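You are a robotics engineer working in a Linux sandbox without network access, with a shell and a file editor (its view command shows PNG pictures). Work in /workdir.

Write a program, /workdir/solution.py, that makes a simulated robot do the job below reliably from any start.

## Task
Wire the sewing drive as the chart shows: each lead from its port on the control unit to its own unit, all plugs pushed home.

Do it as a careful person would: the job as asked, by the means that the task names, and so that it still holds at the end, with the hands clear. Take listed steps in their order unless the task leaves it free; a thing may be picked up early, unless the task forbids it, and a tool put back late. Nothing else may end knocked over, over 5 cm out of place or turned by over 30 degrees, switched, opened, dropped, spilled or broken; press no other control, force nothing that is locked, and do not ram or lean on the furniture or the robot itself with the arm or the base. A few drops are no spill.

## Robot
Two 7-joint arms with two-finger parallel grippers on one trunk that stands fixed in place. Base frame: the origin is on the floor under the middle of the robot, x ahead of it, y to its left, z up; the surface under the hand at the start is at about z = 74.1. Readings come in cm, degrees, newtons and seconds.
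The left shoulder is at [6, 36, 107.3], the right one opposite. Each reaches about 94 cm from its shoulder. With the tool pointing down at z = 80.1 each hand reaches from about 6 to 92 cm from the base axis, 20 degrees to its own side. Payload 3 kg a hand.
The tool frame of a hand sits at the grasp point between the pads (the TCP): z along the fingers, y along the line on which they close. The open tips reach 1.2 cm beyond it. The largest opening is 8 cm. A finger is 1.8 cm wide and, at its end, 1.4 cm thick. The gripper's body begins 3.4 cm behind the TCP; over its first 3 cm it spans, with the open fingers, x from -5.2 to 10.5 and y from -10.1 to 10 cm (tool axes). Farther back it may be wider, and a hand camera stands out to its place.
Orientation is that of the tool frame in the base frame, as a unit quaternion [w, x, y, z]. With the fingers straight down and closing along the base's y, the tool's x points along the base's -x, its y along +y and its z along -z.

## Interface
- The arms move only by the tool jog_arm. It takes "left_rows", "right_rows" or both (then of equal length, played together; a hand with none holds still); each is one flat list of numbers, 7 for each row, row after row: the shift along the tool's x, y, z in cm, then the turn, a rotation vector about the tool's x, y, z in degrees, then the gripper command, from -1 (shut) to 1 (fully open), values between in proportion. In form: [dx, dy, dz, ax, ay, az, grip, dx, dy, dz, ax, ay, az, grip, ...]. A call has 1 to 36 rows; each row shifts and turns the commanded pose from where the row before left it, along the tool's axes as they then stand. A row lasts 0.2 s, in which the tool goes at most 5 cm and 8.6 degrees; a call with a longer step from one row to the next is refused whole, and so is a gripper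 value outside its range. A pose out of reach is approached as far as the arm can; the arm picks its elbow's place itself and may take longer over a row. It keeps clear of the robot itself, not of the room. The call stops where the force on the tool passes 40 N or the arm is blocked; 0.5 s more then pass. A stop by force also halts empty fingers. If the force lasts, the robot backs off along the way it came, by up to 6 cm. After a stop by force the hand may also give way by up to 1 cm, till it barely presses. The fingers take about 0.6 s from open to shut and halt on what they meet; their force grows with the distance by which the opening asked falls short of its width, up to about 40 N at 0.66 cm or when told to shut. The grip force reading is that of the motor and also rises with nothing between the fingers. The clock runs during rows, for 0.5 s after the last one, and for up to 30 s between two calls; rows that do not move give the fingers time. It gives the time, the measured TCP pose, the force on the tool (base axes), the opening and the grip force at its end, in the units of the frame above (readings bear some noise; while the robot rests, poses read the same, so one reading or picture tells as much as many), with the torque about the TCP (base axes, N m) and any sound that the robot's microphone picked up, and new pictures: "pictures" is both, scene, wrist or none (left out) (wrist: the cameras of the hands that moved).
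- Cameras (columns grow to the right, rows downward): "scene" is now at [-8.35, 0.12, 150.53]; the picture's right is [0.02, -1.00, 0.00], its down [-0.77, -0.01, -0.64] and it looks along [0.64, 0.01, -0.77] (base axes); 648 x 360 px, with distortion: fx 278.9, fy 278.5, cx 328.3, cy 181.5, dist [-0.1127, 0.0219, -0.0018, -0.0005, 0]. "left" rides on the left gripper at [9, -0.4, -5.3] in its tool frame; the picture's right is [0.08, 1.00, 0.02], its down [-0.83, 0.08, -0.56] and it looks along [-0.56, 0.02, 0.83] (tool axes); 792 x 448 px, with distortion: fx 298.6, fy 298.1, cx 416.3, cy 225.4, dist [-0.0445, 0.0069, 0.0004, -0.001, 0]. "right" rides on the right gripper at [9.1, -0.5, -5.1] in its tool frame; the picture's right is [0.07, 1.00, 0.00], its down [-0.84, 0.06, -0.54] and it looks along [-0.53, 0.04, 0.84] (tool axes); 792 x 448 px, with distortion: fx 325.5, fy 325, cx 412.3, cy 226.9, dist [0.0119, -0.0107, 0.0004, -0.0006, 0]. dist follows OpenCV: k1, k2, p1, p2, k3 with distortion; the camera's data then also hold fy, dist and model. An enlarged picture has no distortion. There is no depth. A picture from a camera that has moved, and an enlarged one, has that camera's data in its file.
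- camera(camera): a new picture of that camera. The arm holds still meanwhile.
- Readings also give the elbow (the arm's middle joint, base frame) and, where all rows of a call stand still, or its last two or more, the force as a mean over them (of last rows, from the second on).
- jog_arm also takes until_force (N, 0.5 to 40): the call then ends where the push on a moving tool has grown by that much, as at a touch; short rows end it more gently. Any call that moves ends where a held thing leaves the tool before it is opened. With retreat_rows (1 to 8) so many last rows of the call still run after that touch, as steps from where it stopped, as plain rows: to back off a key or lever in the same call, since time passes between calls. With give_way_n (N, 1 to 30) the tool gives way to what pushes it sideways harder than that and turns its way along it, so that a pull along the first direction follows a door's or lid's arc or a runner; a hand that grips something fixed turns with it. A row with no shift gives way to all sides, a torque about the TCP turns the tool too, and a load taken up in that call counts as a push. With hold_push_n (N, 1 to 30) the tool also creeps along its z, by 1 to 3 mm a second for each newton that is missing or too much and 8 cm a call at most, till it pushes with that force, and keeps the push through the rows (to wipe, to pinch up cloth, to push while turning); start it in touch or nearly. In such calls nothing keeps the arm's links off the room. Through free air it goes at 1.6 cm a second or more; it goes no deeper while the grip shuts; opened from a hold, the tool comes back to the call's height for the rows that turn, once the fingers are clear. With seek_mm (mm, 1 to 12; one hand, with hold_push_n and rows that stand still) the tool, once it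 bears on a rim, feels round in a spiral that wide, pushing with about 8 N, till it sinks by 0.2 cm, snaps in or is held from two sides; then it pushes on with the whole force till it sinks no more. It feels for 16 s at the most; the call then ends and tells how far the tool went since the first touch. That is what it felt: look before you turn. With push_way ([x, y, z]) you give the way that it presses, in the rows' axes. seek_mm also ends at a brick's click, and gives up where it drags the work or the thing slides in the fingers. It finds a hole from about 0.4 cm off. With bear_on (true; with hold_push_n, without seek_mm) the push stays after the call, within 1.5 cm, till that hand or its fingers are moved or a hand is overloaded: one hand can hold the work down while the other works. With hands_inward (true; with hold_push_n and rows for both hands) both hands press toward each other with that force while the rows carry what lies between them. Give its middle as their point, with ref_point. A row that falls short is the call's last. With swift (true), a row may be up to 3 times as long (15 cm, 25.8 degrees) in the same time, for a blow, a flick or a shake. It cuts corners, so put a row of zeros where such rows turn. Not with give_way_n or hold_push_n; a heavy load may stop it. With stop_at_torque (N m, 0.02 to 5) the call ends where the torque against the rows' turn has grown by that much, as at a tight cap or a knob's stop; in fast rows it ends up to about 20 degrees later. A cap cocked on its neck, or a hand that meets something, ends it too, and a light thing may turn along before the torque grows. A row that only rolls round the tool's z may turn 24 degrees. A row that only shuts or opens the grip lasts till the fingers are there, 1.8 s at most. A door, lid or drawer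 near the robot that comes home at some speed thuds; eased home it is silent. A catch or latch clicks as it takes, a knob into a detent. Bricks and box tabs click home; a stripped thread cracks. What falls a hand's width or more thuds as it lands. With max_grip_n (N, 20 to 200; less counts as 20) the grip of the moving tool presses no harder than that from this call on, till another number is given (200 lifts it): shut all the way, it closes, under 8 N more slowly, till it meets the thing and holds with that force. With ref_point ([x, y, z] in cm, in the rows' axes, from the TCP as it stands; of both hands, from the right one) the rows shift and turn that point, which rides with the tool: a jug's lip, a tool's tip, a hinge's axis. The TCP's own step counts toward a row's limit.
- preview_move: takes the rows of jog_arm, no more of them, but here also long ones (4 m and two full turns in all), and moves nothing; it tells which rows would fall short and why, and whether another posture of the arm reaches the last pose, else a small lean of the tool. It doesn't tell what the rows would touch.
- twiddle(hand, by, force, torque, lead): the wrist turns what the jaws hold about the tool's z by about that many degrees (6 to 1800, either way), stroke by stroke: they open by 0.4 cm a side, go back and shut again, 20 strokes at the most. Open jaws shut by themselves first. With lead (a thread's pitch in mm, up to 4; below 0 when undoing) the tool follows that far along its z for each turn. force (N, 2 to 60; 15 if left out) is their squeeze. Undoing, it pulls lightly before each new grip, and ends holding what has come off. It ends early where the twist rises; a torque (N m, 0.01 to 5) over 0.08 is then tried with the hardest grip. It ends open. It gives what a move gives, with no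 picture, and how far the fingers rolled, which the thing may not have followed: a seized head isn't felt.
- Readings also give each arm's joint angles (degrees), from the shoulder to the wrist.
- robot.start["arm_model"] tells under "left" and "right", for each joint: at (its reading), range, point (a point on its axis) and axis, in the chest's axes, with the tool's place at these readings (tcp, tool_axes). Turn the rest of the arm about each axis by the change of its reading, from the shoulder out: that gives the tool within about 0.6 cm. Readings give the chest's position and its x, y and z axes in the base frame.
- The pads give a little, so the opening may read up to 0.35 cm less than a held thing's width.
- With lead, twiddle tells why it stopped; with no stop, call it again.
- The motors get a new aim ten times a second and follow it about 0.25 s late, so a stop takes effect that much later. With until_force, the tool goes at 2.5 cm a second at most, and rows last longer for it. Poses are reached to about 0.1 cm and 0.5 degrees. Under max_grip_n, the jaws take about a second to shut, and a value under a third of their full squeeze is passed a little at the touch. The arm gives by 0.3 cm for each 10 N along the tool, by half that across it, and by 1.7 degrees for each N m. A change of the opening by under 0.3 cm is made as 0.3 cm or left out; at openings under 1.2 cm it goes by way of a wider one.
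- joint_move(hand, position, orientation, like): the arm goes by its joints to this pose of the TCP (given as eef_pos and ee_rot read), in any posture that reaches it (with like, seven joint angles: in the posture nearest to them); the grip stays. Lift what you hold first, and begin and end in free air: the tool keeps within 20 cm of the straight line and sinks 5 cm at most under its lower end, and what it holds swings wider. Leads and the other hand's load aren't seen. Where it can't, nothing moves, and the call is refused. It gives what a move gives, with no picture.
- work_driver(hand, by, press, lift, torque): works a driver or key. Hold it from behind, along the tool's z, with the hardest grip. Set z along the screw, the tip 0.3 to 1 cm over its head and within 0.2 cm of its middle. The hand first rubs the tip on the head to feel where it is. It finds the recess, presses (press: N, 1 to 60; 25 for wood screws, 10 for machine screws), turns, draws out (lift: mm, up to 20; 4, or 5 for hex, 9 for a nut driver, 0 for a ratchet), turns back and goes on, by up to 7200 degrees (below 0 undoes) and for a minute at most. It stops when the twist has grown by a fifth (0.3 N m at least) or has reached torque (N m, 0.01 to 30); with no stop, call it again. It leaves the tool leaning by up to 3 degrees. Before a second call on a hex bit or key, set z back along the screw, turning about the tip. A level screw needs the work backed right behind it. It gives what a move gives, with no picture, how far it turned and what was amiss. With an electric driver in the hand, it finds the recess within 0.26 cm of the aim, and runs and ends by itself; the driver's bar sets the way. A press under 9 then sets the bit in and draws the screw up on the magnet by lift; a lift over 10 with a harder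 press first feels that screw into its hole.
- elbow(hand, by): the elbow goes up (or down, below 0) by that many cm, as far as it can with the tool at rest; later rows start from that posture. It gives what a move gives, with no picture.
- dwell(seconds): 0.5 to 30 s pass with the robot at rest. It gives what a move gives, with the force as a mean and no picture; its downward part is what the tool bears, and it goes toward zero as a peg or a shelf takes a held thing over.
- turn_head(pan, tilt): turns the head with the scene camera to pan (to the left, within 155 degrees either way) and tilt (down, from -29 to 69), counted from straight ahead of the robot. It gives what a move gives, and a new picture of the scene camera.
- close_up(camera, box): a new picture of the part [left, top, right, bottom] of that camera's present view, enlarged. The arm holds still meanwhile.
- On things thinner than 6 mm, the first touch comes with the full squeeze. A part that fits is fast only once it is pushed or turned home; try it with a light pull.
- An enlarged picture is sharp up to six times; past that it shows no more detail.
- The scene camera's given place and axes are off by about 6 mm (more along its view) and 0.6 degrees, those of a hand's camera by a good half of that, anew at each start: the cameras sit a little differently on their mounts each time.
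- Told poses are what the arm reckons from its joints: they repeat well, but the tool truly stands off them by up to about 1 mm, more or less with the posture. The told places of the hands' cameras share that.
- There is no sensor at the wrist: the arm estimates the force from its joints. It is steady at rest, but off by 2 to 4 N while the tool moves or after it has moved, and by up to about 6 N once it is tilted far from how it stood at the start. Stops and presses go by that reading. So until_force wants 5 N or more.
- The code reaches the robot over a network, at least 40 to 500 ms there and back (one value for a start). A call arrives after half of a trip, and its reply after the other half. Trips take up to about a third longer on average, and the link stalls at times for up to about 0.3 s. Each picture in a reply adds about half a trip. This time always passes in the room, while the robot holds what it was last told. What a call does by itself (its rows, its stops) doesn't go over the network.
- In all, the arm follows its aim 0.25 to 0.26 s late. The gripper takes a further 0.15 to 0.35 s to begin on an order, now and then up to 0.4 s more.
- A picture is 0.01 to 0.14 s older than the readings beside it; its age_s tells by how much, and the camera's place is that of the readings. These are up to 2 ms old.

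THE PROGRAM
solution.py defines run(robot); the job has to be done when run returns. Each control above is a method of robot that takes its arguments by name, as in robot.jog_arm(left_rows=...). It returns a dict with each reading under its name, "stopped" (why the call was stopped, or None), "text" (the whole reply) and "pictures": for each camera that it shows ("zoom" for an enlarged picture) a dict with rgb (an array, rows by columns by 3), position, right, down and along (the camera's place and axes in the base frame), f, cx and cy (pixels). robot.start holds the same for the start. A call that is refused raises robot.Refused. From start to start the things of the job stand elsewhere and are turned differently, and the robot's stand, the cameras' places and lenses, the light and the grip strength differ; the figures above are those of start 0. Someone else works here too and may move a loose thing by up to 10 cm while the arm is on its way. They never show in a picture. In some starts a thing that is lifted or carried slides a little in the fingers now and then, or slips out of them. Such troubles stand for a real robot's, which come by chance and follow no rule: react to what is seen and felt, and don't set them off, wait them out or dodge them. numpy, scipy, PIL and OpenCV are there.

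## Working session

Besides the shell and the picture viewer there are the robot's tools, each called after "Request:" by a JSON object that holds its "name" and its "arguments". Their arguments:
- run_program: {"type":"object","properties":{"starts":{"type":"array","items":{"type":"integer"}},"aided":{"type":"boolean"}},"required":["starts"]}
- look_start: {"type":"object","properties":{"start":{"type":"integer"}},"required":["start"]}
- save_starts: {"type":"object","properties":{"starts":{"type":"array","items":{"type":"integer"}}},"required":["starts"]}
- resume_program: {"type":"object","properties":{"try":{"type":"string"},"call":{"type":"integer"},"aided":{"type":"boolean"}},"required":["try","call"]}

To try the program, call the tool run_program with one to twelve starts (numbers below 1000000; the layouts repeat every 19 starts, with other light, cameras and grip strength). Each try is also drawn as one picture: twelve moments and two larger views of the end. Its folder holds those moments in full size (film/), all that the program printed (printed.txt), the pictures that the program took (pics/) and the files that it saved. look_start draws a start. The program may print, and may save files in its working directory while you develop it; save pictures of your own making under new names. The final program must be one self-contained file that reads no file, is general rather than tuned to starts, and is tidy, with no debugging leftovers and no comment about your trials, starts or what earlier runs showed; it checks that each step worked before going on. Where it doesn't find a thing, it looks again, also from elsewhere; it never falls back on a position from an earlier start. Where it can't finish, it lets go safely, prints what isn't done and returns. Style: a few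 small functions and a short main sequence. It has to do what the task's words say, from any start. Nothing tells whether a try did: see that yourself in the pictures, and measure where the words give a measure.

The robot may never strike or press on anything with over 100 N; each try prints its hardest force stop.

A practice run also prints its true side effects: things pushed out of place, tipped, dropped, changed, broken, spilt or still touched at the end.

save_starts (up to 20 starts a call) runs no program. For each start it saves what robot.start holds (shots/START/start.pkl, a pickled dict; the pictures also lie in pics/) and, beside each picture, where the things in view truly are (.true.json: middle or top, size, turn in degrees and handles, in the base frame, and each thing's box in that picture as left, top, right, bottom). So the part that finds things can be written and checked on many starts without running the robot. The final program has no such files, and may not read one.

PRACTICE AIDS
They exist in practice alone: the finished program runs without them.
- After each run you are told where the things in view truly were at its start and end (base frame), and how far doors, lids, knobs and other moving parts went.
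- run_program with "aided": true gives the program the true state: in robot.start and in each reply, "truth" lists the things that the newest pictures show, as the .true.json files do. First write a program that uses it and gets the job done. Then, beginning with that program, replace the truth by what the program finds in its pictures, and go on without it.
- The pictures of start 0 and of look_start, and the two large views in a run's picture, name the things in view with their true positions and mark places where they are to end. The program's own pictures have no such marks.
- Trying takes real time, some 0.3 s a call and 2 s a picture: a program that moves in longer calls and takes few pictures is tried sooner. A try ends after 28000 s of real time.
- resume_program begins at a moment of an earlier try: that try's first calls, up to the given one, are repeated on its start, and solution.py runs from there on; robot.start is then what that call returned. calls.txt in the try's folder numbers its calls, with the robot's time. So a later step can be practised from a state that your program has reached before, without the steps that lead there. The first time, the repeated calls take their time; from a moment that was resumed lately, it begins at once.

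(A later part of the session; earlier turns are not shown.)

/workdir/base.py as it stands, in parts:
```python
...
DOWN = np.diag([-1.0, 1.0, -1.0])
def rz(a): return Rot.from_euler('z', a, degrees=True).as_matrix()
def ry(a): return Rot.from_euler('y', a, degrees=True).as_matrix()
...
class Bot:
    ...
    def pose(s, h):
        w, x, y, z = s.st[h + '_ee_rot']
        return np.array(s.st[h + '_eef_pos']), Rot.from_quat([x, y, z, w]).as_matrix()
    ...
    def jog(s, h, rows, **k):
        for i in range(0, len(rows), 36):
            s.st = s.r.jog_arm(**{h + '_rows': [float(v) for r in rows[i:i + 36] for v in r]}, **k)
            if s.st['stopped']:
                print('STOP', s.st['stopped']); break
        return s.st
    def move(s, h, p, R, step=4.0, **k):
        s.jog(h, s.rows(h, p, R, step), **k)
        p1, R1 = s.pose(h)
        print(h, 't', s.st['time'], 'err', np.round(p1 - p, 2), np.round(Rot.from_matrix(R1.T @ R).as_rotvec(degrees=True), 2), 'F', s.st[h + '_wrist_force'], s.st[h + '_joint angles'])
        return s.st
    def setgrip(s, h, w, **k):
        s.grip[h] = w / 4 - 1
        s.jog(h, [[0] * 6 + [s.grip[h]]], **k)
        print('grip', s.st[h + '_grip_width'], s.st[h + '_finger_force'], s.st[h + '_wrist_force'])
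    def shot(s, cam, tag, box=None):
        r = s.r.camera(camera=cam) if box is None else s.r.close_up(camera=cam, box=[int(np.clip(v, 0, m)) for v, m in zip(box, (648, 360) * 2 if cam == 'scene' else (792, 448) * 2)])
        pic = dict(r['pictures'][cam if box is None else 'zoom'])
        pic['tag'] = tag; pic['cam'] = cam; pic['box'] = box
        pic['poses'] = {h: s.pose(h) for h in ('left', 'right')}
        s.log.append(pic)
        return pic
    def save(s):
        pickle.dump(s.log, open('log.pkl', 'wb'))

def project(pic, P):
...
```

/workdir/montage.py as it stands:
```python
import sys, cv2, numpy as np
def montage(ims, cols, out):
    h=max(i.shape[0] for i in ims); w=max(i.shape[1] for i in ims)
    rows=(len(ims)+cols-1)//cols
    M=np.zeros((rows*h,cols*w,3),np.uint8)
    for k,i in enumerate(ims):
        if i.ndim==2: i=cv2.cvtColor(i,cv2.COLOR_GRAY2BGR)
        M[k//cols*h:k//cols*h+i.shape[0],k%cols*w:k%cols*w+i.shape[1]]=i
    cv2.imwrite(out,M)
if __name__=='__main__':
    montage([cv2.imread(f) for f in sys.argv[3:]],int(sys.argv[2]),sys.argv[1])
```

Request:
{"name": "run_program", "arguments": {"starts": [0], "aided": true}}

```text
start 0: the program ran to its end; ended at 52 s after 55 calls; force stops 0; side effects: none; picture: runs/003_start0/film.png
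truly, at the start (base frame, cm): red lead middle [61.5, -37.4, 74.4]; red plug middle [59.1, -26.1, 74.8], turned 21.0 degrees; red plug middle [67.7, -26.3, 74.8], turned -31.0 degrees; green lead middle [52.0, 8.7, 74.4]; green plug middle [52.1, -1.3, 74.8], turned 2.0 degrees; green plug middle [55.4, -2.3, 74.8], turned 7.0 degrees; yellow lead middle [51.7, 30.4, 74.5]; yellow plug middle [48.1, 19.1, 74.8], turned 2.0 degrees; yellow plug middle [52.3, 18.1, 74.8], turned -8.0 degrees; blue lead middle [58.7, 27.2, 74.6]; blue plug middle [59.5, 17.5, 74.8], turned -14.0 degrees; blue plug middle [60.2, 14.5, 74.8], turned -14.0 degrees; white lead middle [45.7, -33.0, 74.4]; white plug middle [45.7, -22.3, 74.8], turned -24.0 degrees; white plug middle [48.8, -20.7, 74.8], turned -6.0 degrees; wiring chart middle [92.4, 19.0, 87.2], turned -78.0 degrees
truly, at the end (base frame, cm): red lead middle [61.5, -37.4, 74.4]; red plug middle [59.1, -26.1, 74.8], turned 21.0 degrees; red plug middle [67.7, -26.3, 74.8], turned -31.0 degrees; green lead middle [52.0, 8.7, 74.4]; green plug middle [52.1, -1.3, 74.8], turned 2.0 degrees; green plug middle [55.4, -2.3, 74.8], turned 7.0 degrees; yellow lead middle [51.7, 30.4, 74.5]; yellow plug middle [48.1, 19.1, 74.8], turned 2.0 degrees; yellow plug middle [52.3, 18.1, 74.8], turned -8.0 degrees; blue lead middle [58.7, 27.2, 74.6]; blue plug middle [59.5, 17.5, 74.8], turned -14.0 degrees; blue plug middle [60.2, 14.5, 74.8], turned -14.0 degrees; white lead middle [45.7, -33.0, 74.4]; white plug middle [45.7, -22.3, 74.8], turned -24.0 degrees; white plug middle [48.8, -20.7, 74.8], turned -6.0 degrees
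right t 3.2 err [-0.05  0.02  0.09] [-0.1   0.01  0.33] F [0.1, -2.2, -0.3] [31.5, -5.6, -13.9, 140.0, 74.2, 54.7, -124.8]
left t 4.4 err [-0.04  0.03 -0.05] [0.   0.23 0.  ] F [-0.9, -0.5, -3.4] [10.0, -9.5, 7.6, 140.8, 1.6, 48.4, 16.5]
left t 7.6 err [-0.03  0.03  0.04] [-0.16 -0.16 -0.08] F [0.6, 0.0, -2.1] [16.9, -9.3, 0.7, 140.4, 0.0, 49.1, -72.5]
grip 1.66 0.0 [0.6, 0.1, -2.3]
left t 12.3 err [-0.02  0.03  0.05] [-0.11  0.    0.34] F [-2.3, 0.9, -3.2] [9.7, -9.4, 7.8, 140.5, 1.8, 48.8, 16.6]
grip 8.0 0.1 [-2.3, 0.8, -3.2]
right t 17.6 err [ 0.02 -0.03 -0.13] [ 0.34 -0.23  0.11] F [-0.2, -1.5, -1.5] [-7.6, -15.1, 2.2, 141.8, 1.0, 53.5, -6.1]
left t 18.9 err [ 0.02  0.05 -0.01] [-0.23 -0.11  0.23] F [-0.3, 0.9, -1.3] [5.0, 4.9, 3.1, 117.1, -0.1, 58.1, 8.3]
left t 21.2 err [-2.35 -0.25 -0.03] [ 0.07  3.91 -0.34] F [-0.7, 0.2, -0.8] [5.4, 58.6, 1.9, 29.1, 0.8, 113.2, 6.5]
left t 24.2 err [0.04 0.04 0.  ] [ 0.11 -0.11  0.11] F [-0.4, 1.6, -1.2] [13.9, 9.7, 6.0, 110.7, -1.3, 59.7, 20.5]
left t 26.5 err [-3.76  0.03 -0.01] [-0.06  6.11 -0.25] F [-3.2, 1.9, -2.3] [12.9, 55.7, 5.2, 34.7, 1.0, 107.8, 16.4]
left t 28.6 err [ 0.07  0.02 -0.06] [ 0.34 -0.34  0.46] F [-0.8, 1.1, -1.4] [22.8, 18.8, 7.8, 98.1, -2.9, 63.9, 32.0]
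left t 30.7 err [-6.39 -0.12  0.13] [ 0.02 10.07 -0.11] F [0.0, -0.3, -2.3] [21.6, 57.0, 7.4, 32.8, 0.3, 103.8, 26.4]
left t 34.1 err [ 0.02  0.03 -0.01] [ 0.11  0.23 -0.23] F [-1.5, 1.1, -2.8] [0.3, -15.4, -5.4, 142.0, -1.9, 53.2, -3.9]
right t 35.7 err [0.09 0.02 0.01] [ 0.    0.   -0.34] F [-0.7, -2.5, -0.9] [-1.3, 5.0, 9.6, 117.1, -0.9, 58.0, 9.2]
right t 37.9 err [-2.4   0.   -0.01] [-0.16  3.8   0.2 ] F [0.0, -1.8, -2.1] [3.5, 58.6, 7.6, 29.4, -3.8, 113.3, 7.6]
right t 40.0 err [-0.07  0.03 -0.03] [-0.23 -0.11 -0.34] F [0.0, -1.9, -1.2] [7.5, 9.8, 12.9, 110.9, -2.6, 59.7, 21.9]
right t 42.1 err [-3.7   0.04 -0.01] [0.06 5.89 0.25] F [-0.5, -0.9, -2.6] [11.4, 58.8, 10.6, 29.4, -3.2, 110.4, 17.6]
right t 45.0 err [0.06 0.03 0.03] [-0.23 -0.23 -0.34] F [-1.3, -0.2, -0.7] [12.9, 19.5, 19.2, 98.0, -7.1, 64.0, 34.5]
right t 47.8 err [-6.35  0.03  0.08] [ 0.2  10.07  0.16] F [0.4, -1.2, -1.7] [18.2, 56.7, 16.5, 34.4, -6.6, 103.1, 28.2]
right t 51.9 err [0.09 0.11 0.05] [-0.11 -0.34  0.23] F [-0.1, -0.8, -0.9] [-9.8, -15.1, 4.6, 141.5, 1.3, 53.9, -6.3]
```

```bash
cd /workdir; ls runs/003_start0; cat > lg.py <<'E'
import pickle, sys, cv2, glob
from montage import montage
def load(run):
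    f=glob.glob(f'/workdir/runs/{int(run):03d}_*/**/log.pkl',recursive=True)[0]
    return pickle.load(open(f,'rb'))
if __name__=='__main__':
    L=load(sys.argv[1]); D={p['tag']:p for p in L}
    tags=sys.argv[3:] or list(D)
    print(list(D))
    montage([D[t]['rgb'][:,:,::-1] for t in tags],int(sys.argv[2]),'/workdir/v/a.png')
E
python3 lg.py 3 2 handz handz2 handz3 handz4 s1 s2
```

```text
calls.txt
film
film.png
log.pkl
pics
printed.txt
solution.py
['hand', 'handz', 'hand2', 'handz2', 'handz3', 'handz4', 'u62_28', 'uz62_28', 'u78_28', 'uz78_28', 'u62_16', 'uz62_16', 'u78_16', 'uz78_16', 'u62_4', 'uz62_4', 'u78_4', 'uz78_4', 'u62_-28', 'uz62_-28', 'u78_-28', 'uz78_-28', 'u62_-16', 'uz62_-16', 'u78_-16', 'uz78_-16', 'u62_-4', 'uz62_-4', 'u78_-4', 'uz78_-4', 's', 's1', 's2', 's3']
```

View /workdir/v/a.png

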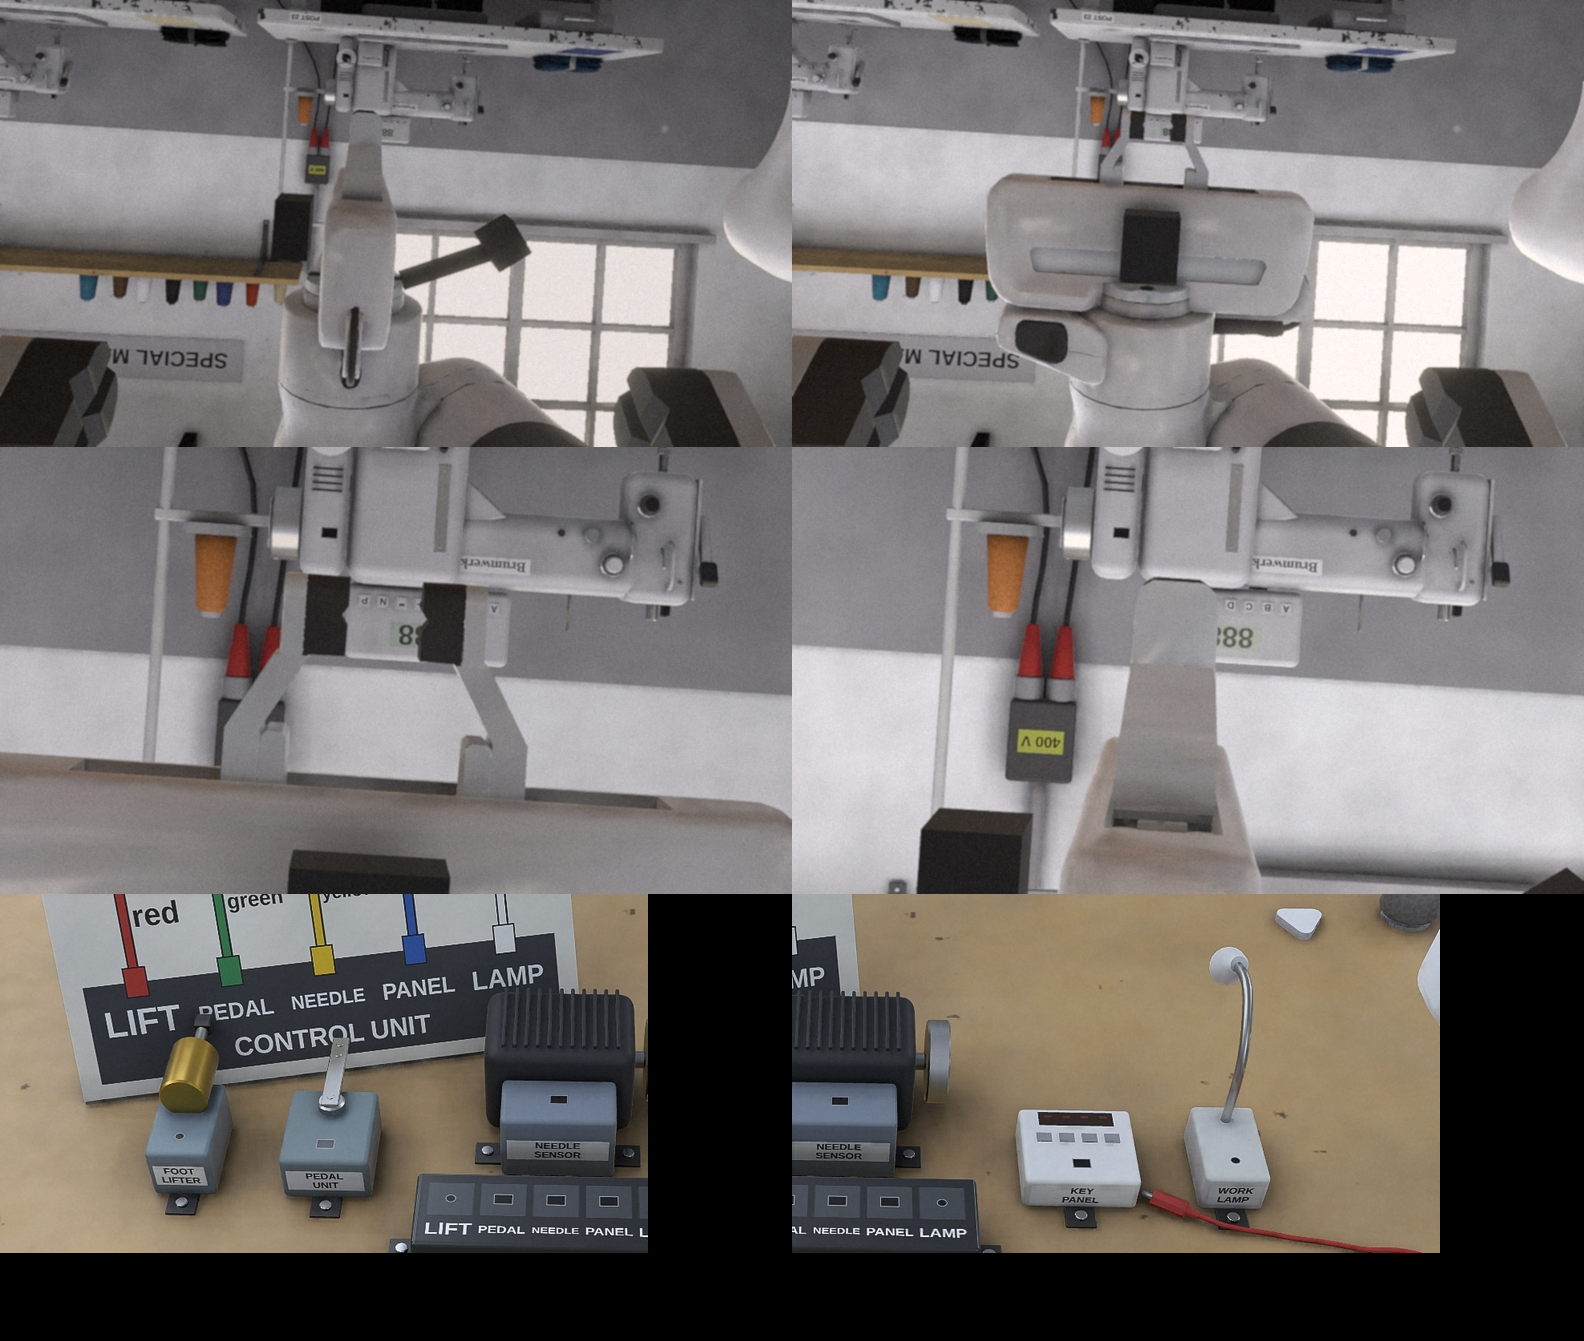

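```bash
cd /workdir; cat >> lg.py <<'E'
import numpy as np
from base import project
def rect(pic, o, ex, ey, w, h, s, grid=1):
    """plane image: origin o (top-left), axes ex, ey, size w x h cm, s px/cm"""
    U,V=np.meshgrid(np.arange(int(w*s))/s,np.arange(int(h*s))/s)
    P=np.array(o)+U[...,None]*np.array(ex)+V[...,None]*np.array(ey)
    uv=project(pic,P.reshape(-1,3)).reshape(*U.shape,2).astype(np.float32)
    im=cv2.remap(np.ascontiguousarray(pic['rgb'][:,:,::-1]),uv[...,0],uv[...,1],cv2.INTER_CUBIC)
    if grid:
        g=im.copy()
        for i in range(0,int(w)+1,grid): cv2.line(g,(int(i*s),0),(int(i*s),im.shape[0]),(0,0,255) if i%5==0 else (0,255,0),1)
        for i in range(0,int(h)+1,grid): cv2.line(g,(0,int(i*s)),(im.shape[1],int(i*s)),(0,0,255) if i%5==0 else (0,255,0),1)
        im=cv2.addWeighted(im,.7,g,.3,0)
    return im
E
python3 - <<'E'
from lg import *
D={p['tag']:p for p in load(3)}
ims=[]
p,R=D['handz']['poses']['left']
ims.append(rect(D['handz'],p+R@[-10,0,-20],R[:,0],R[:,2],25,23,32))
p,R=D['handz2']['poses']['left']
ims.append(rect(D['handz2'],p+R@[0,-15,-20],R[:,1],R[:,2],27,23,32))
p,R=D['handz4']['poses']['left']
ims.append(rect(D['handz4'],p+R@[-5,-1.5,-5],R[:,0],R[:,2],10,8,80))
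p,R=D['handz3']['poses']['left']
ims.append(rect(D['handz3'],p+R@[-.8,-5,-5],R[:,1],R[:,2],10,8,80))
montage(ims,2,'v/a.png')
montage([D[t]['rgb'][:,:,::-1] for t in ['uz62_28','uz78_28','uz62_4','uz78_4','uz62_-28','uz78_-28']],2,'v/b.png')
E
```

```text
(no output)
```

View /workdir/v/a.png

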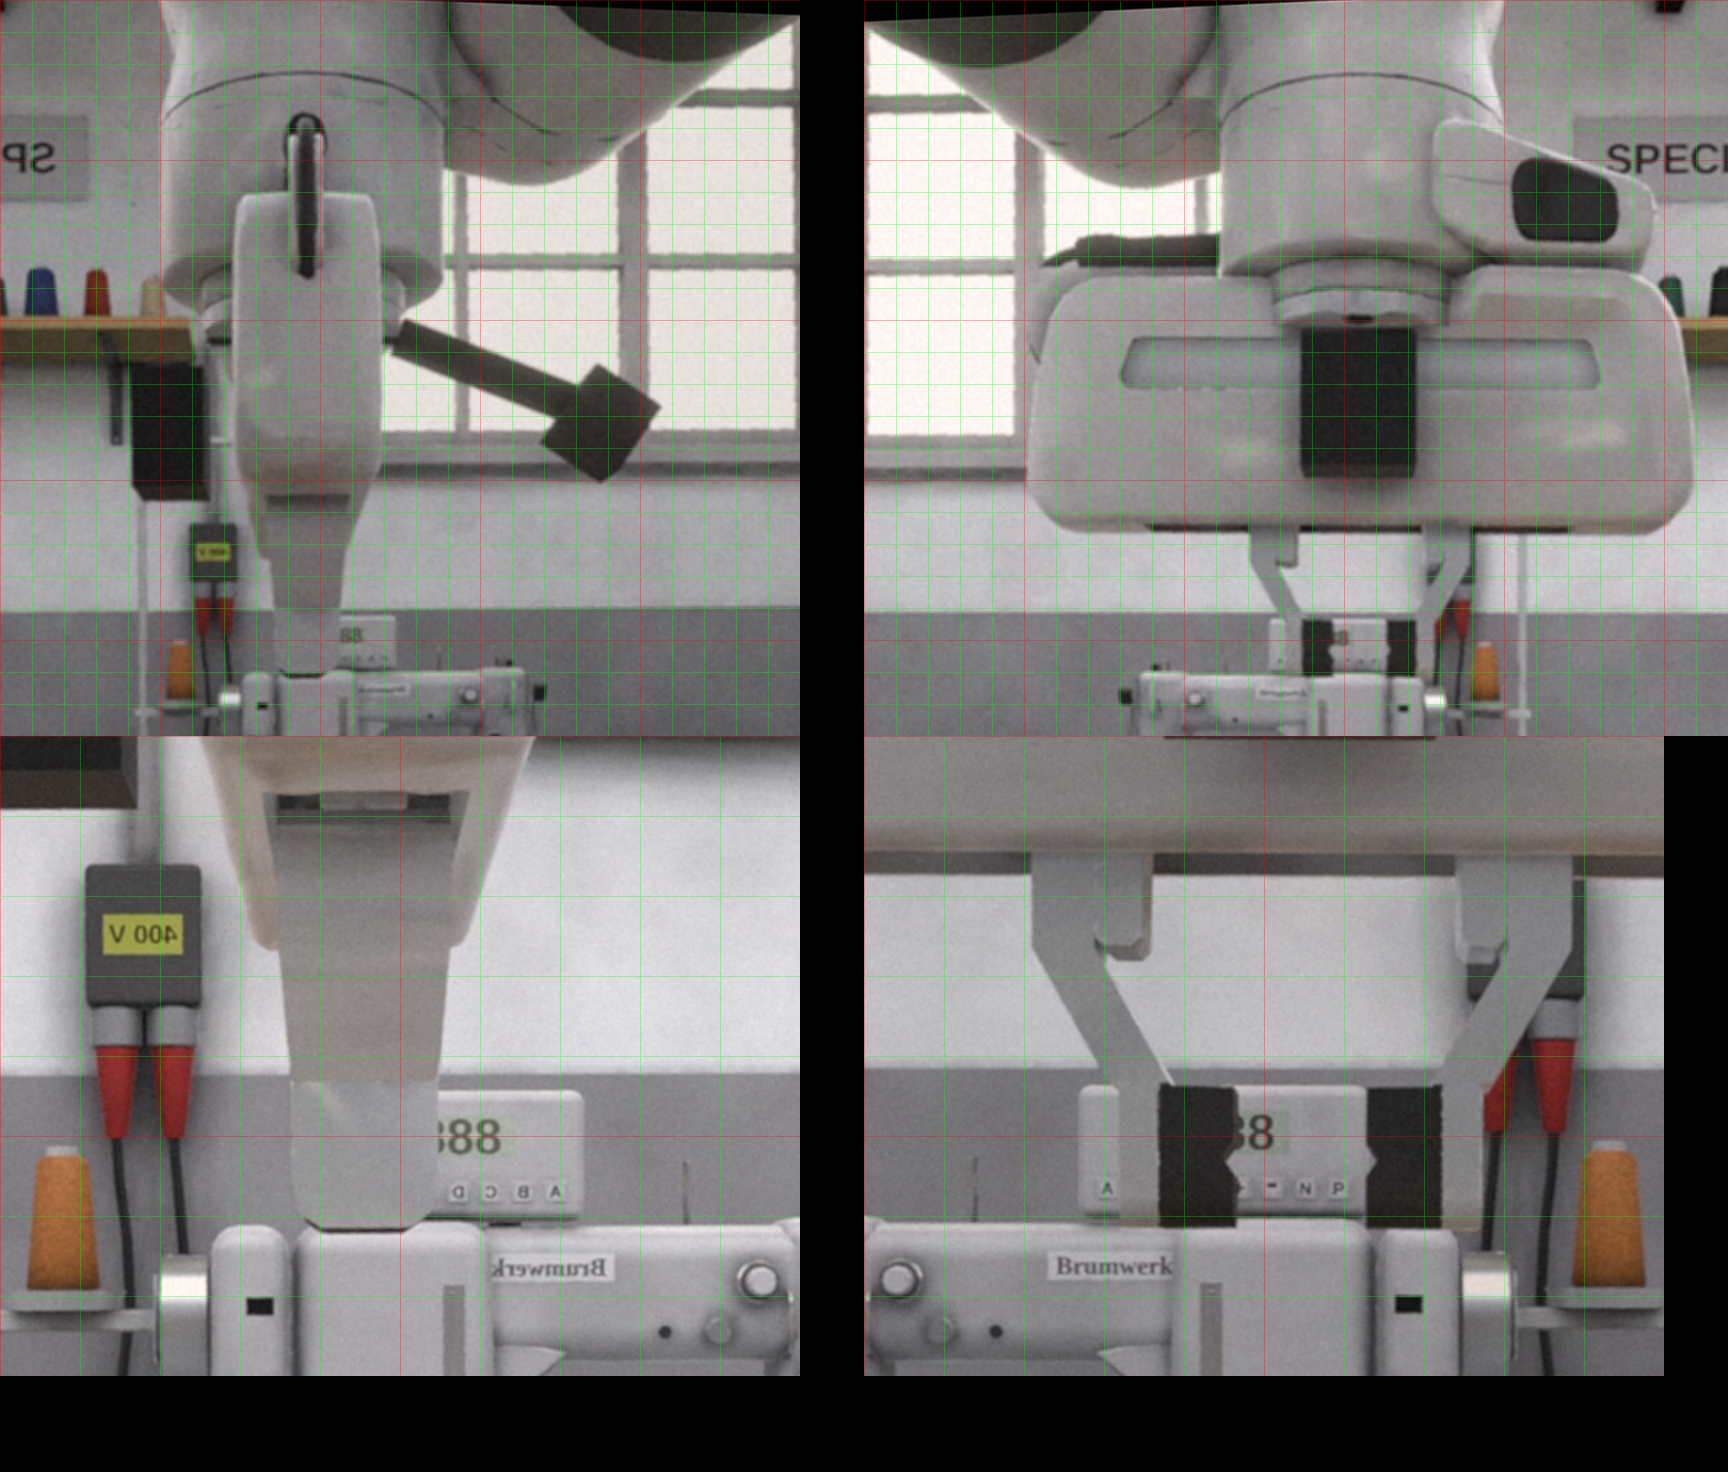

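View /workdir/v/b.png

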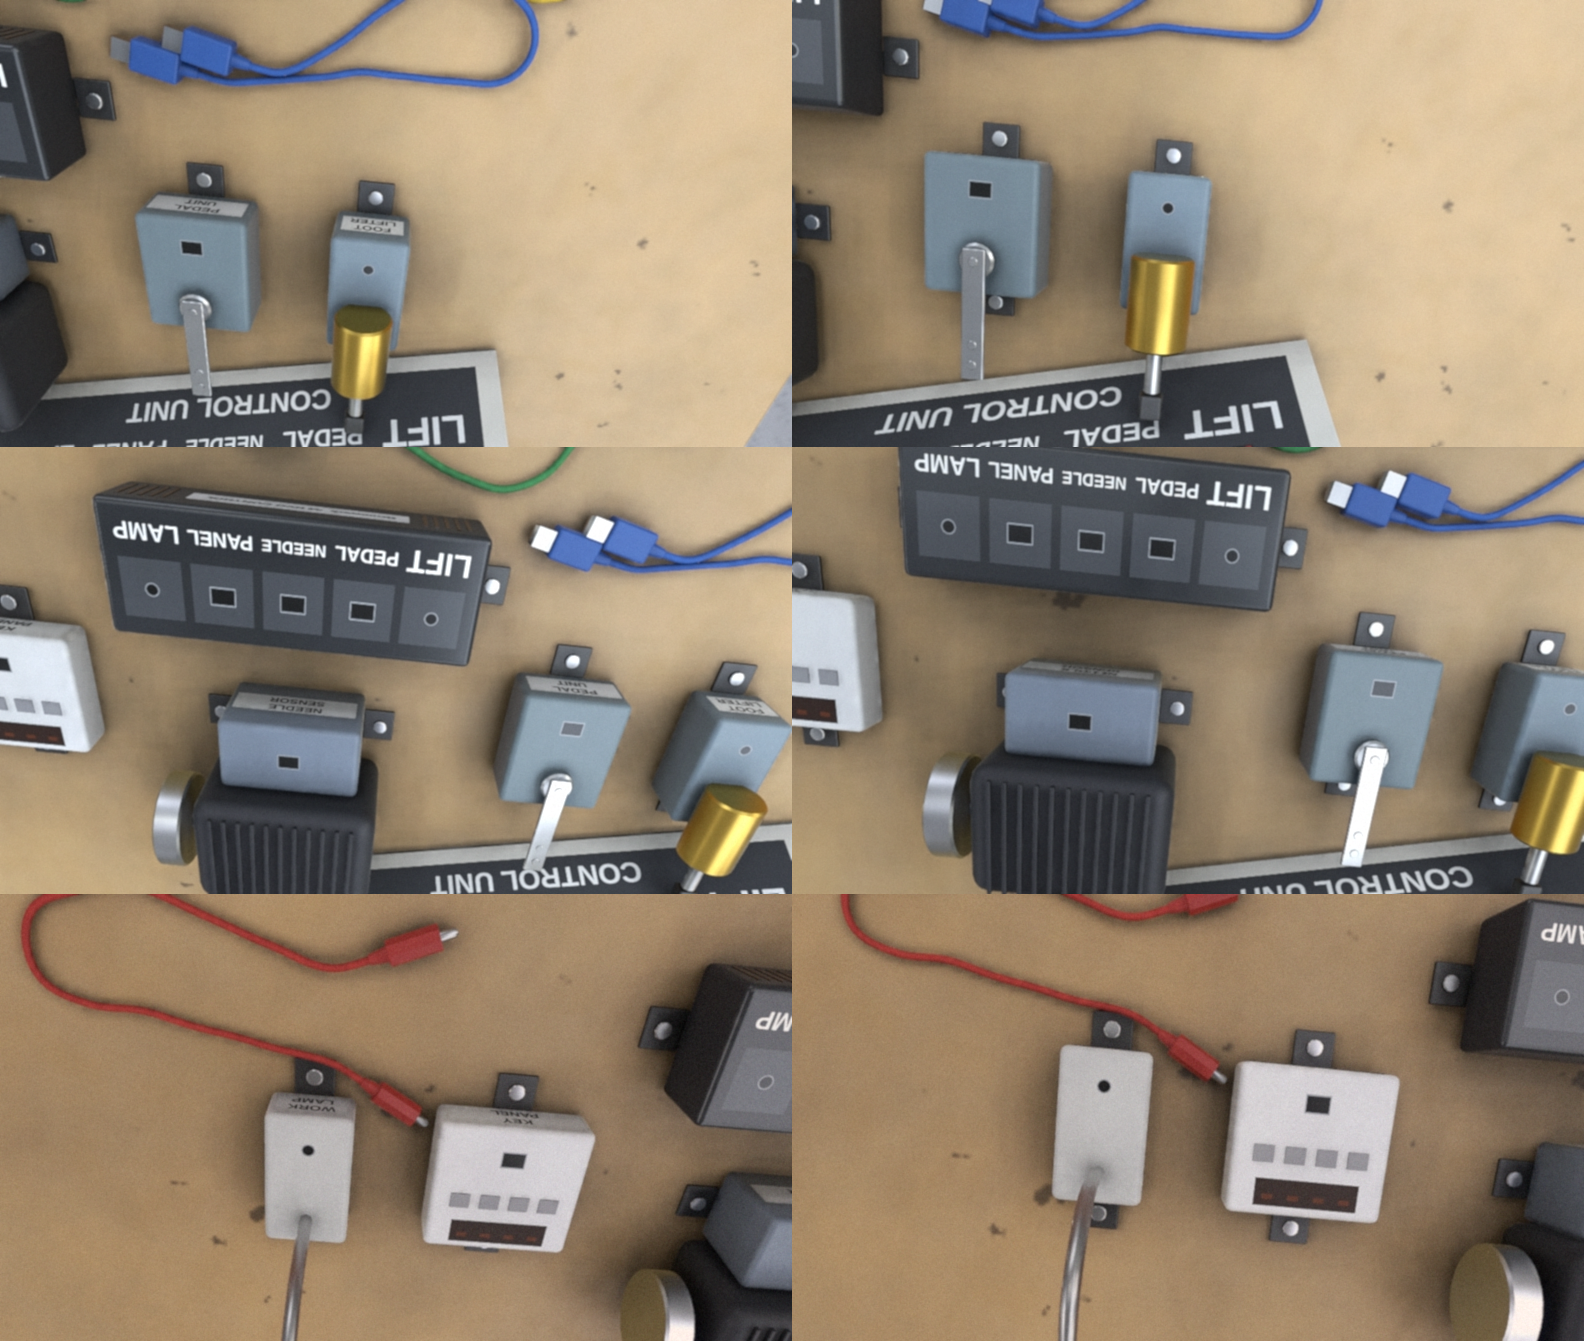

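```bash
cd /workdir; cat >> lg.py <<'E'
def ray(pic,u,v):
    K=np.array([[pic['f'],0,pic['cx']],[0,pic.get('fy',pic['f']),pic['cy']],[0,0,1]])
    x,y=cv2.undistortPoints(np.array([[[u,v]]],float),K,np.array(pic.get('dist',np.zeros(5)),float))[0,0]
    d=x*np.array(pic['right'])+y*np.array(pic['down'])+np.array(pic['along']); return np.array(pic['position']),d/np.linalg.norm(d)
def tri(obs):
    A=np.zeros((3,3));b=np.zeros(3);L=[ray(*o) for o in obs]
    for o,d in L:
        M=np.eye(3)-np.outer(d,d);A+=M;b+=M@o
    p=np.linalg.solve(A,b)
    return p,max(np.linalg.norm(np.cross(p-o,d)) for o,d in L)
def onz(pic,u,v,z):
    o,d=ray(pic,u,v); return o+d*(z-o[2])/d[2]
E
python3 - <<'E'
from lg import *
np.set_printoptions(precision=2,suppress=True)
D={p['tag']:p for p in load(3)}
def T(n,a,b,r,p,q):
    P,e=tri([(D[a],p[0],p[1]-447*r),(D[b],q[0]-792,q[1]-447*r)]);print(n,P,round(e,2));return P
A=('uz62_28','uz78_28',0)
T('pedal',*A,(191,248),(980,189));T('lift',*A,(368,270),(1167,208))
T('pedal screw',*A,(204,180),(1000,139));T('lift screw',*A,(376,198),(1174,156))
T('lever0',*A,(195,311),(974,261));T('lever1',*A,(202,386),(972,364))
T('brass front top',*A,(362,335),(1162,262));T('brass back top',*A,(360,397),(1157,353)); T('rod',*A,(354,425),(1150,407))
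A=('uz62_4','uz78_4',1)
for n,p,q in [('lamp',(152,589),(948,526)),('panel',(223,597),(1019,534)),('needle',(293,604),(1090,541)),('pedal',(362,611),(1161,548)),('lift',(431,619),(1232,555)),('NEEDLE',(288,762),(1079,722)),('PEDAL',(572,729),(1383,689)),('cu corner',(470,665),(1271,610)),('cu corner',(113,629),(905,573)),('n corner',(359,793),(1156,764)),('n corner',(221,783),(1006,751)),('screw',(493,586),(1291,548))]: T(n,*A,p,q)
A=('uz62_-28','uz78_-28',2)
for n,p,q in [('LAMP',(308,1150),(1103,1086)),('PANEL',(513,1160),(1318,1104)),('lampfoot',(304,1222),(1096,1173))]: T(n,*A,p,q)
ims=[rect(D['uz78_4'],[90,25,79.1],[0,-1,0],[-1,0,0],40,35,22),rect(D['uz78_28'],[90,40,79.1],[0,-1,0],[-1,0,0],40,35,22),rect(D['uz78_-28'],[90,-5,78.1],[0,-1,0],[-1,0,0],40,35,22),rect(D['u62_4'],[105,-30,95],[-1,0,0],[0,0,-1],40,25,22)]
montage(ims,2,'v/a.png')
E
```

```text
pedal [70.28 16.05 78.03] 0.01
lift [70.56 27.   78.49] 0.02
pedal screw [67.24 16.13 74.51] 0.02
lift screw [67.47 27.14 74.53] 0.01
lever0 [74.39 16.05 78.91] 0.06
lever1 [80.62 15.95 79.12] 0.04
brass front top [73.28 26.96 81.56] 0.02
brass back top [78.44 27.06 81.36] 0.06
rod [82.14 26.8  80.26] 0.01
lamp [63.33 -8.95 78.84] 0.02
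panel [63.44 -5.18 78.85] 0.0
needle [63.49 -1.4  78.85] 0.0
pedal [63.55  2.38 78.87] 0.02
lift [63.61  6.17 79.03] 0.03
NEEDLE [73.28 -1.64 79.78] 0.02
PEDAL [70.37 16.02 77.92] 0.03
cu corner [66.31  8.75 78.58] 0.03
cu corner [ 65.92 -11.56  78.6 ] 0.06
n corner [75.67  2.9  79.27] 0.03
n corner [75.43 -5.95 79.62] 0.07
screw [62.86 10.09 74.41] 0.03
LAMP [ 69.52 -31.43  77.52] 0.02
PANEL [ 69.66 -19.92  77.06] 0.01
lampfoot [ 74.1  -31.58  77.82] 0.01
```

View /workdir/v/a.png

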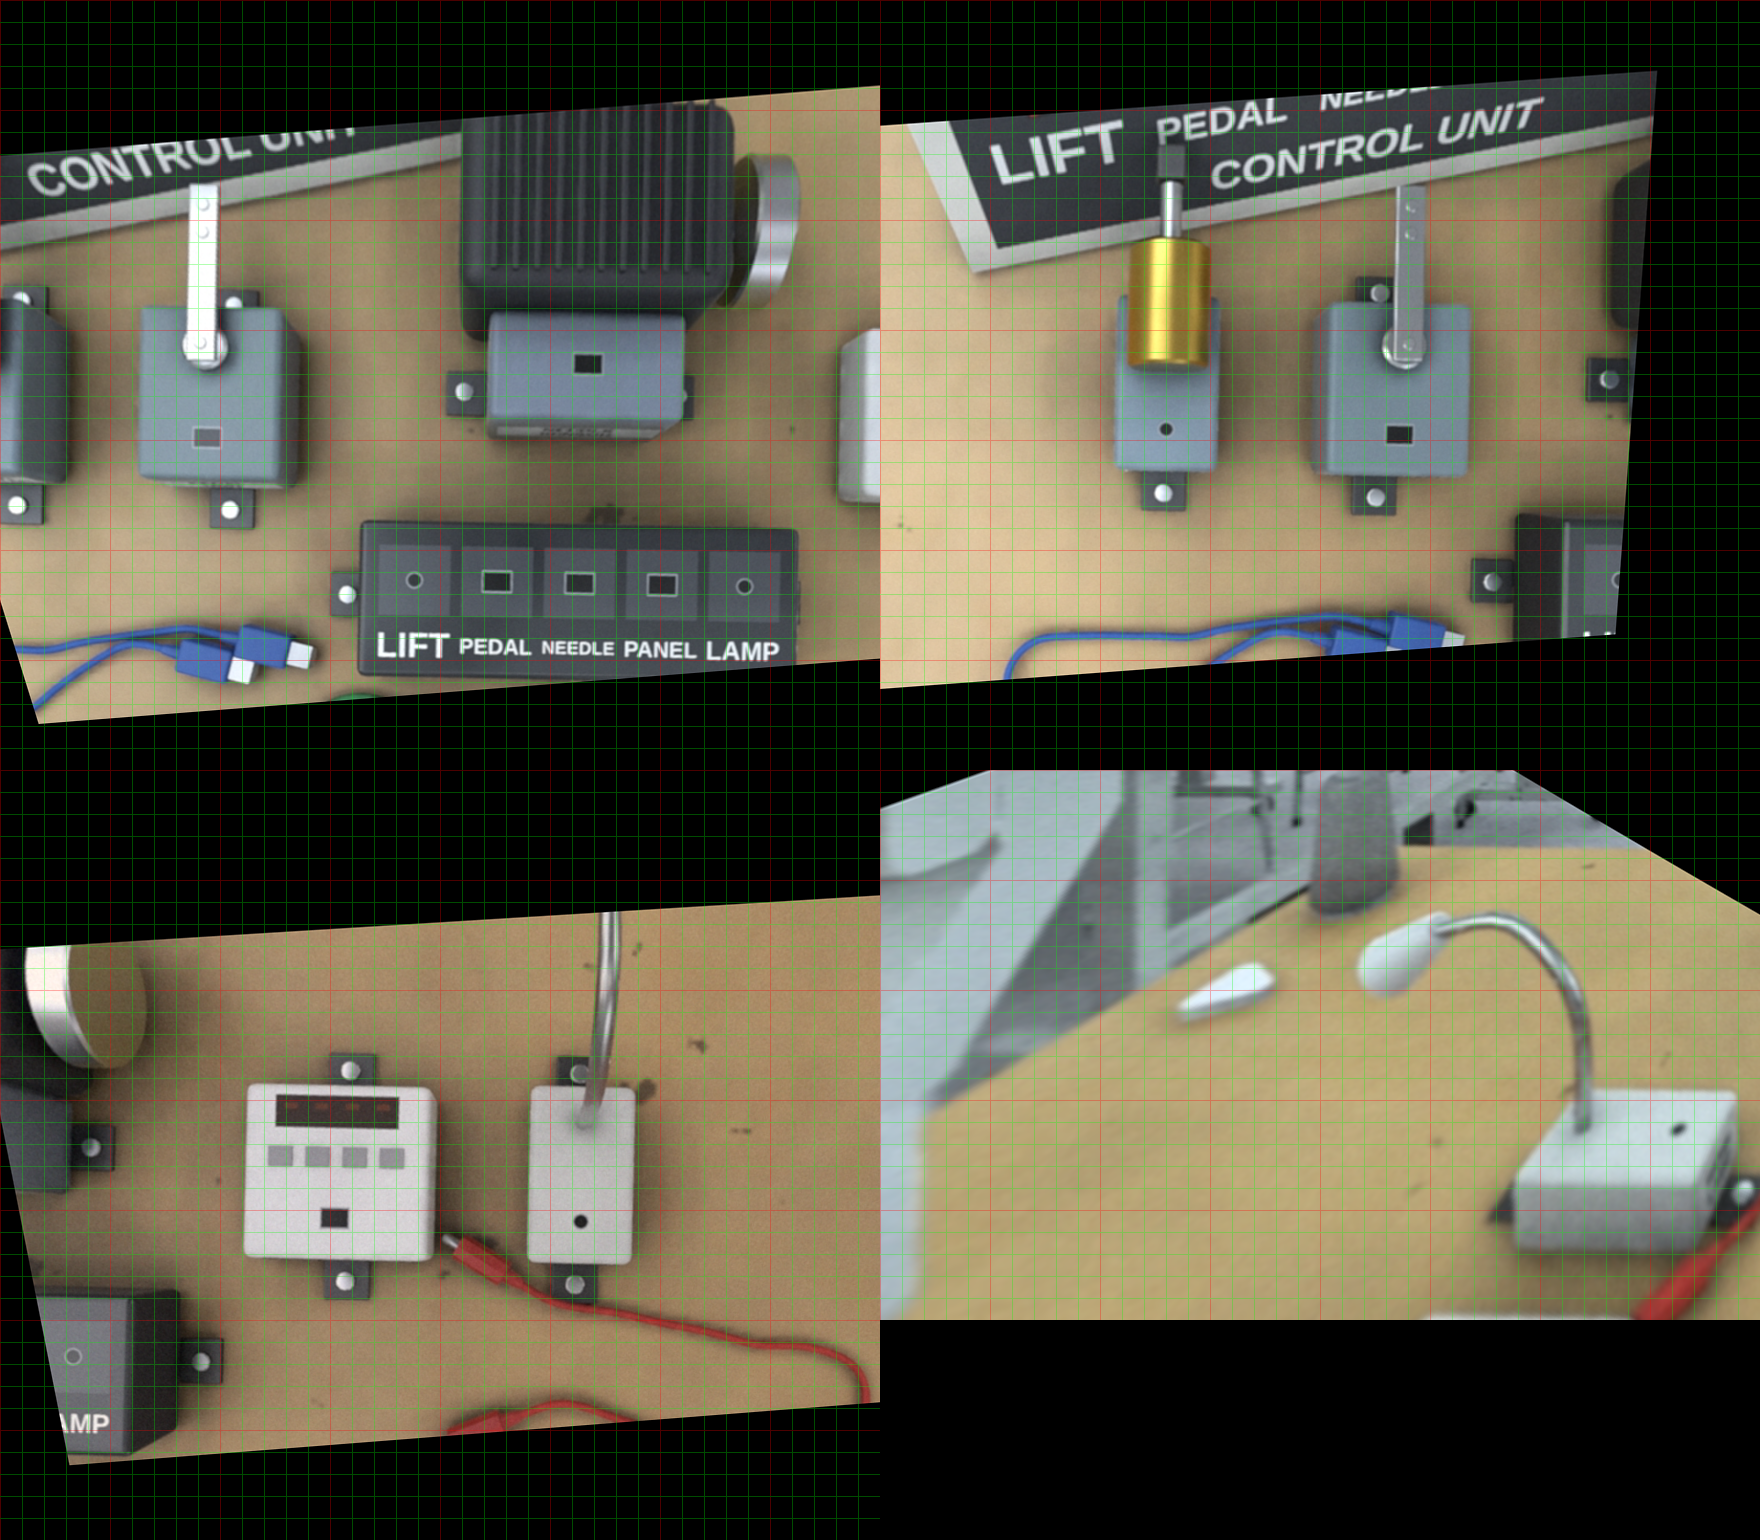

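```bash
cd /workdir; python3 - <<'E'
import json
for s in range(20):
    T=json.load(open(f'shots/{s}/pics/000_scene.true.json'))['things']
    print(s,' '.join(f"{t['name'][0]}{t['centre']}{t['yaw']:.0f}/{t['tilt']}".replace(' ','') for t in T if 'plug' in t['name'] and (t['tilt']!=90 or s in(0,19))), {tuple(t['size']) for t in T if 'plug' in t['name']}, [(t['centre'],t['yaw'],t['foot_top_z']) for t in T if 'chart' in t['name']], [t['name'] for t in T if not any(k in t['name'] for k in ('plug','lead','chart'))])
E
cat >> base.py <<'E'

def grip_R(az, th):
    n = np.array([np.cos(np.radians(az)), np.sin(np.radians(az)), 0]); up = np.array([0, 0, 1.])
    t = np.radians(th)
    z = n * np.cos(t) - up * np.sin(t); x = n * np.sin(t) + up * np.cos(t)
    return np.stack([x, np.cross(z, x), z], 1)
def look_at(b, cam, tag, P, half):
    if cam == 'scene': pic = b.r.start['pictures']['scene'] if 'scene' in b.r.start['pictures'] else b.shot('scene', 'sc')
    else: pic = b.shot(cam, tag + '_full')
    u, v = project(pic, P)[0]
    return b.shot(cam, tag, [u - half, v - half * .56, u + half, v + half * .56])
def tail(st):
    print('   |', ' / '.join(l for l in st['text'].split('\n') if not l.startswith(('left_', 'right_', 'chest', 'head', 'time'))))
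E
cat > e1.py <<'E'
def run(robot):
    b = Bot(robot)
    th = 41
    b.move('right', [66, -22, 90], rz(70) @ ry(-60) @ DOWN)
    R = grip_R(-98, th)
    n = rz(-98)[:, 0]
    p = np.array([52.3, 18.1, 74.1 + 1.4]) - 0.55 * n
    b.move('left', p + [0, 0, 12], R); tail(b.st)
    b.setgrip('left', 2.8)
    b.move('left', p + [0, 0, 3], R)
    b.shot('left', 'pre')
    b.move('left', p, R, until_force=8); tail(b.st)
    b.setgrip('left', 0); tail(b.st)
    look_at(b, 'scene', 'grip', p, 54)
    b.move('left', p + [0, 0, 12], R)
    look_at(b, 'left', 'held', p + [0, 0, 12] + n, 100)
    R2 = rz(-1) @ ry(-th) @ DOWN
    b.move('left', [58, 10, 90], R2)
    look_at(b, 'scene', 'turned', [60, 5, 80], 130)
    look_at(b, 'right', 'side', [58, 10, 89], 66)
    port = np.array([73.28, -1.64, 79.6])
    b.move('left', port + [0.7, 0, 8], R2)
    b.move('left', port + [0.7, 0, 3.8], R2)
    look_at(b, 'right', 'side2', port + [-4, 0, 0], 120)
    look_at(b, 'left', 'front', port + [0, 0, 1], 100)
    g = b.grip['left']
    b.jog('left', [[0] * 6 + [g]] * 5, hold_push_n=28, seek_mm=6, push_way=list(R2.T @ [0, 0, -1.]))
    print(b.st['text'])
    look_at(b, 'right', 'side3', port + [-4, 0, 0], 120)
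    look_at(b, 'left', 'front2', port + [0, 0, 1], 100)
    b.setgrip('left', 2.6); tail(b.st)
    b.move('left', b.pose('left')[0] + [-3, 0, 3], R2)
    b.move('left', [50, 30, 100], R2)
    look_at(b, 'scene', 'end', [60, 5, 80], 130)
    look_at(b, 'right', 'side4', port + [-4, 0, 0], 120)
    b.save()
E
cat base.py e1.py > solution.py
```

```text
0 r[59.1,-26.1,74.8]21/90 r[67.7,-26.3,74.8]-31/90 g[52.1,-1.3,74.8]2/90 g[55.4,-2.3,74.8]7/90 y[48.1,19.1,74.8]2/90 y[52.3,18.1,74.8]-8/90 b[59.5,17.5,74.8]-14/90 b[60.2,14.5,74.8]-14/90 w[45.7,-22.3,74.8]-24/90 w[48.8,-20.7,74.8]-6/90 {(1.7, 1.4, 4.9), (1.4, 1.4, 4.6)} [([92.4, 19.0, 87.2], -78.0, [74.1, 100.4])] []
1  {(1.3, 1.3, 4.5), (1.7, 1.3, 4.8)} [] []
2  {(1.5, 1.5, 5.0), (1.9, 1.5, 5.4)} [([86.2, 27.5, 86.6], -68.0, [74.1, 99.1])] []
3  {(1.8, 1.4, 5.0), (1.4, 1.4, 4.6)} [([97.5, 14.9, 87.0], -98.0, [73.8, 100.1])] []
4 y[52.5,17.8,73.8]37/89 {(1.8, 1.4, 5.2), (1.4, 1.4, 4.9)} [] []
5  {(1.5, 1.5, 5.0), (1.9, 1.5, 5.3)} [([78.1, 40.5, 88.4], -96.0, [74.2, 102.6])] []
6  {(1.5, 1.5, 5.1), (1.9, 1.5, 5.4)} [] []
7 r[49.7,-30.2,75.6]-56/89 {(1.3, 1.3, 4.4), (1.7, 1.3, 4.7)} [([84.6, 19.8, 87.4], -96.0, [74.9, 99.9])] []
8 r[58.3,-20.5,73.9]-1/89 {(1.8, 1.4, 5.1), (1.4, 1.4, 4.8)} [([87.5, 28.6, 86.5], -99.0, [73.1, 99.8])] []
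9 y[59.2,7.3,74.8]-39/89 {(1.3, 1.3, 4.4), (1.7, 1.3, 4.8)} [] []
10  {(1.5, 1.5, 5.0), (1.9, 1.5, 5.4)} [([90.2, 28.2, 88.0], -83.0, [74.9, 101.0])] []
11 r[65.6,-38.7,74.6]22/88 y[58.9,8.3,74.8]-13/78 {(1.5, 1.5, 5.1), (1.9, 1.5, 5.5)} [([102.2, 11.9, 87.4], -87.0, [73.7, 101.1])] []
12  {(1.5, 1.5, 5.0), (1.9, 1.5, 5.4)} [] []
13 w[45.4,-18.7,75.2]7/89 {(1.8, 1.4, 5.0), (1.4, 1.4, 4.6)} [] []
14 b[54.7,7.6,75.2]-22/88 {(1.8, 1.4, 5.0), (1.4, 1.4, 4.7)} [([83.0, 11.5, 87.6], -100.0, [74.4, 100.7])] []
15  {(1.5, 1.5, 5.1), (1.9, 1.5, 5.5)} [([88.2, 20.6, 87.9], -98.0, [74.3, 101.6])] []
16  {(1.3, 1.3, 4.5), (1.7, 1.3, 4.8)} [([86.6, 22.3, 87.2], -80.0, [74.0, 100.4])] []
17  {(1.5, 1.5, 5.1), (1.9, 1.5, 5.4)} [([82.0, 36.0, 86.8], -84.0, [74.5, 99.1])] []
18  {(1.8, 1.4, 5.1), (1.4, 1.4, 4.8)} [([86.2, 43.8, 86.3], -92.0, [73.5, 99.1])] []
19 r[59.1,-26.1,74.8]21/90 r[67.7,-26.3,74.8]-31/90 g[52.1,-1.3,74.8]2/90 g[55.4,-2.3,74.8]7/90 y[48.1,19.1,74.8]2/90 y[52.3,18.1,74.8]-8/90 b[59.5,17.5,74.8]-14/90 b[60.2,14.5,74.8]-14/90 w[45.7,-22.3,74.8]-24/90 w[48.8,-20.7,74.8]-6/90 {(1.7, 1.4, 4.9), (1.4, 1.4, 4.6)} [([92.4, 19.0, 87.2], -78.0, [74.1, 100.4])] []
```

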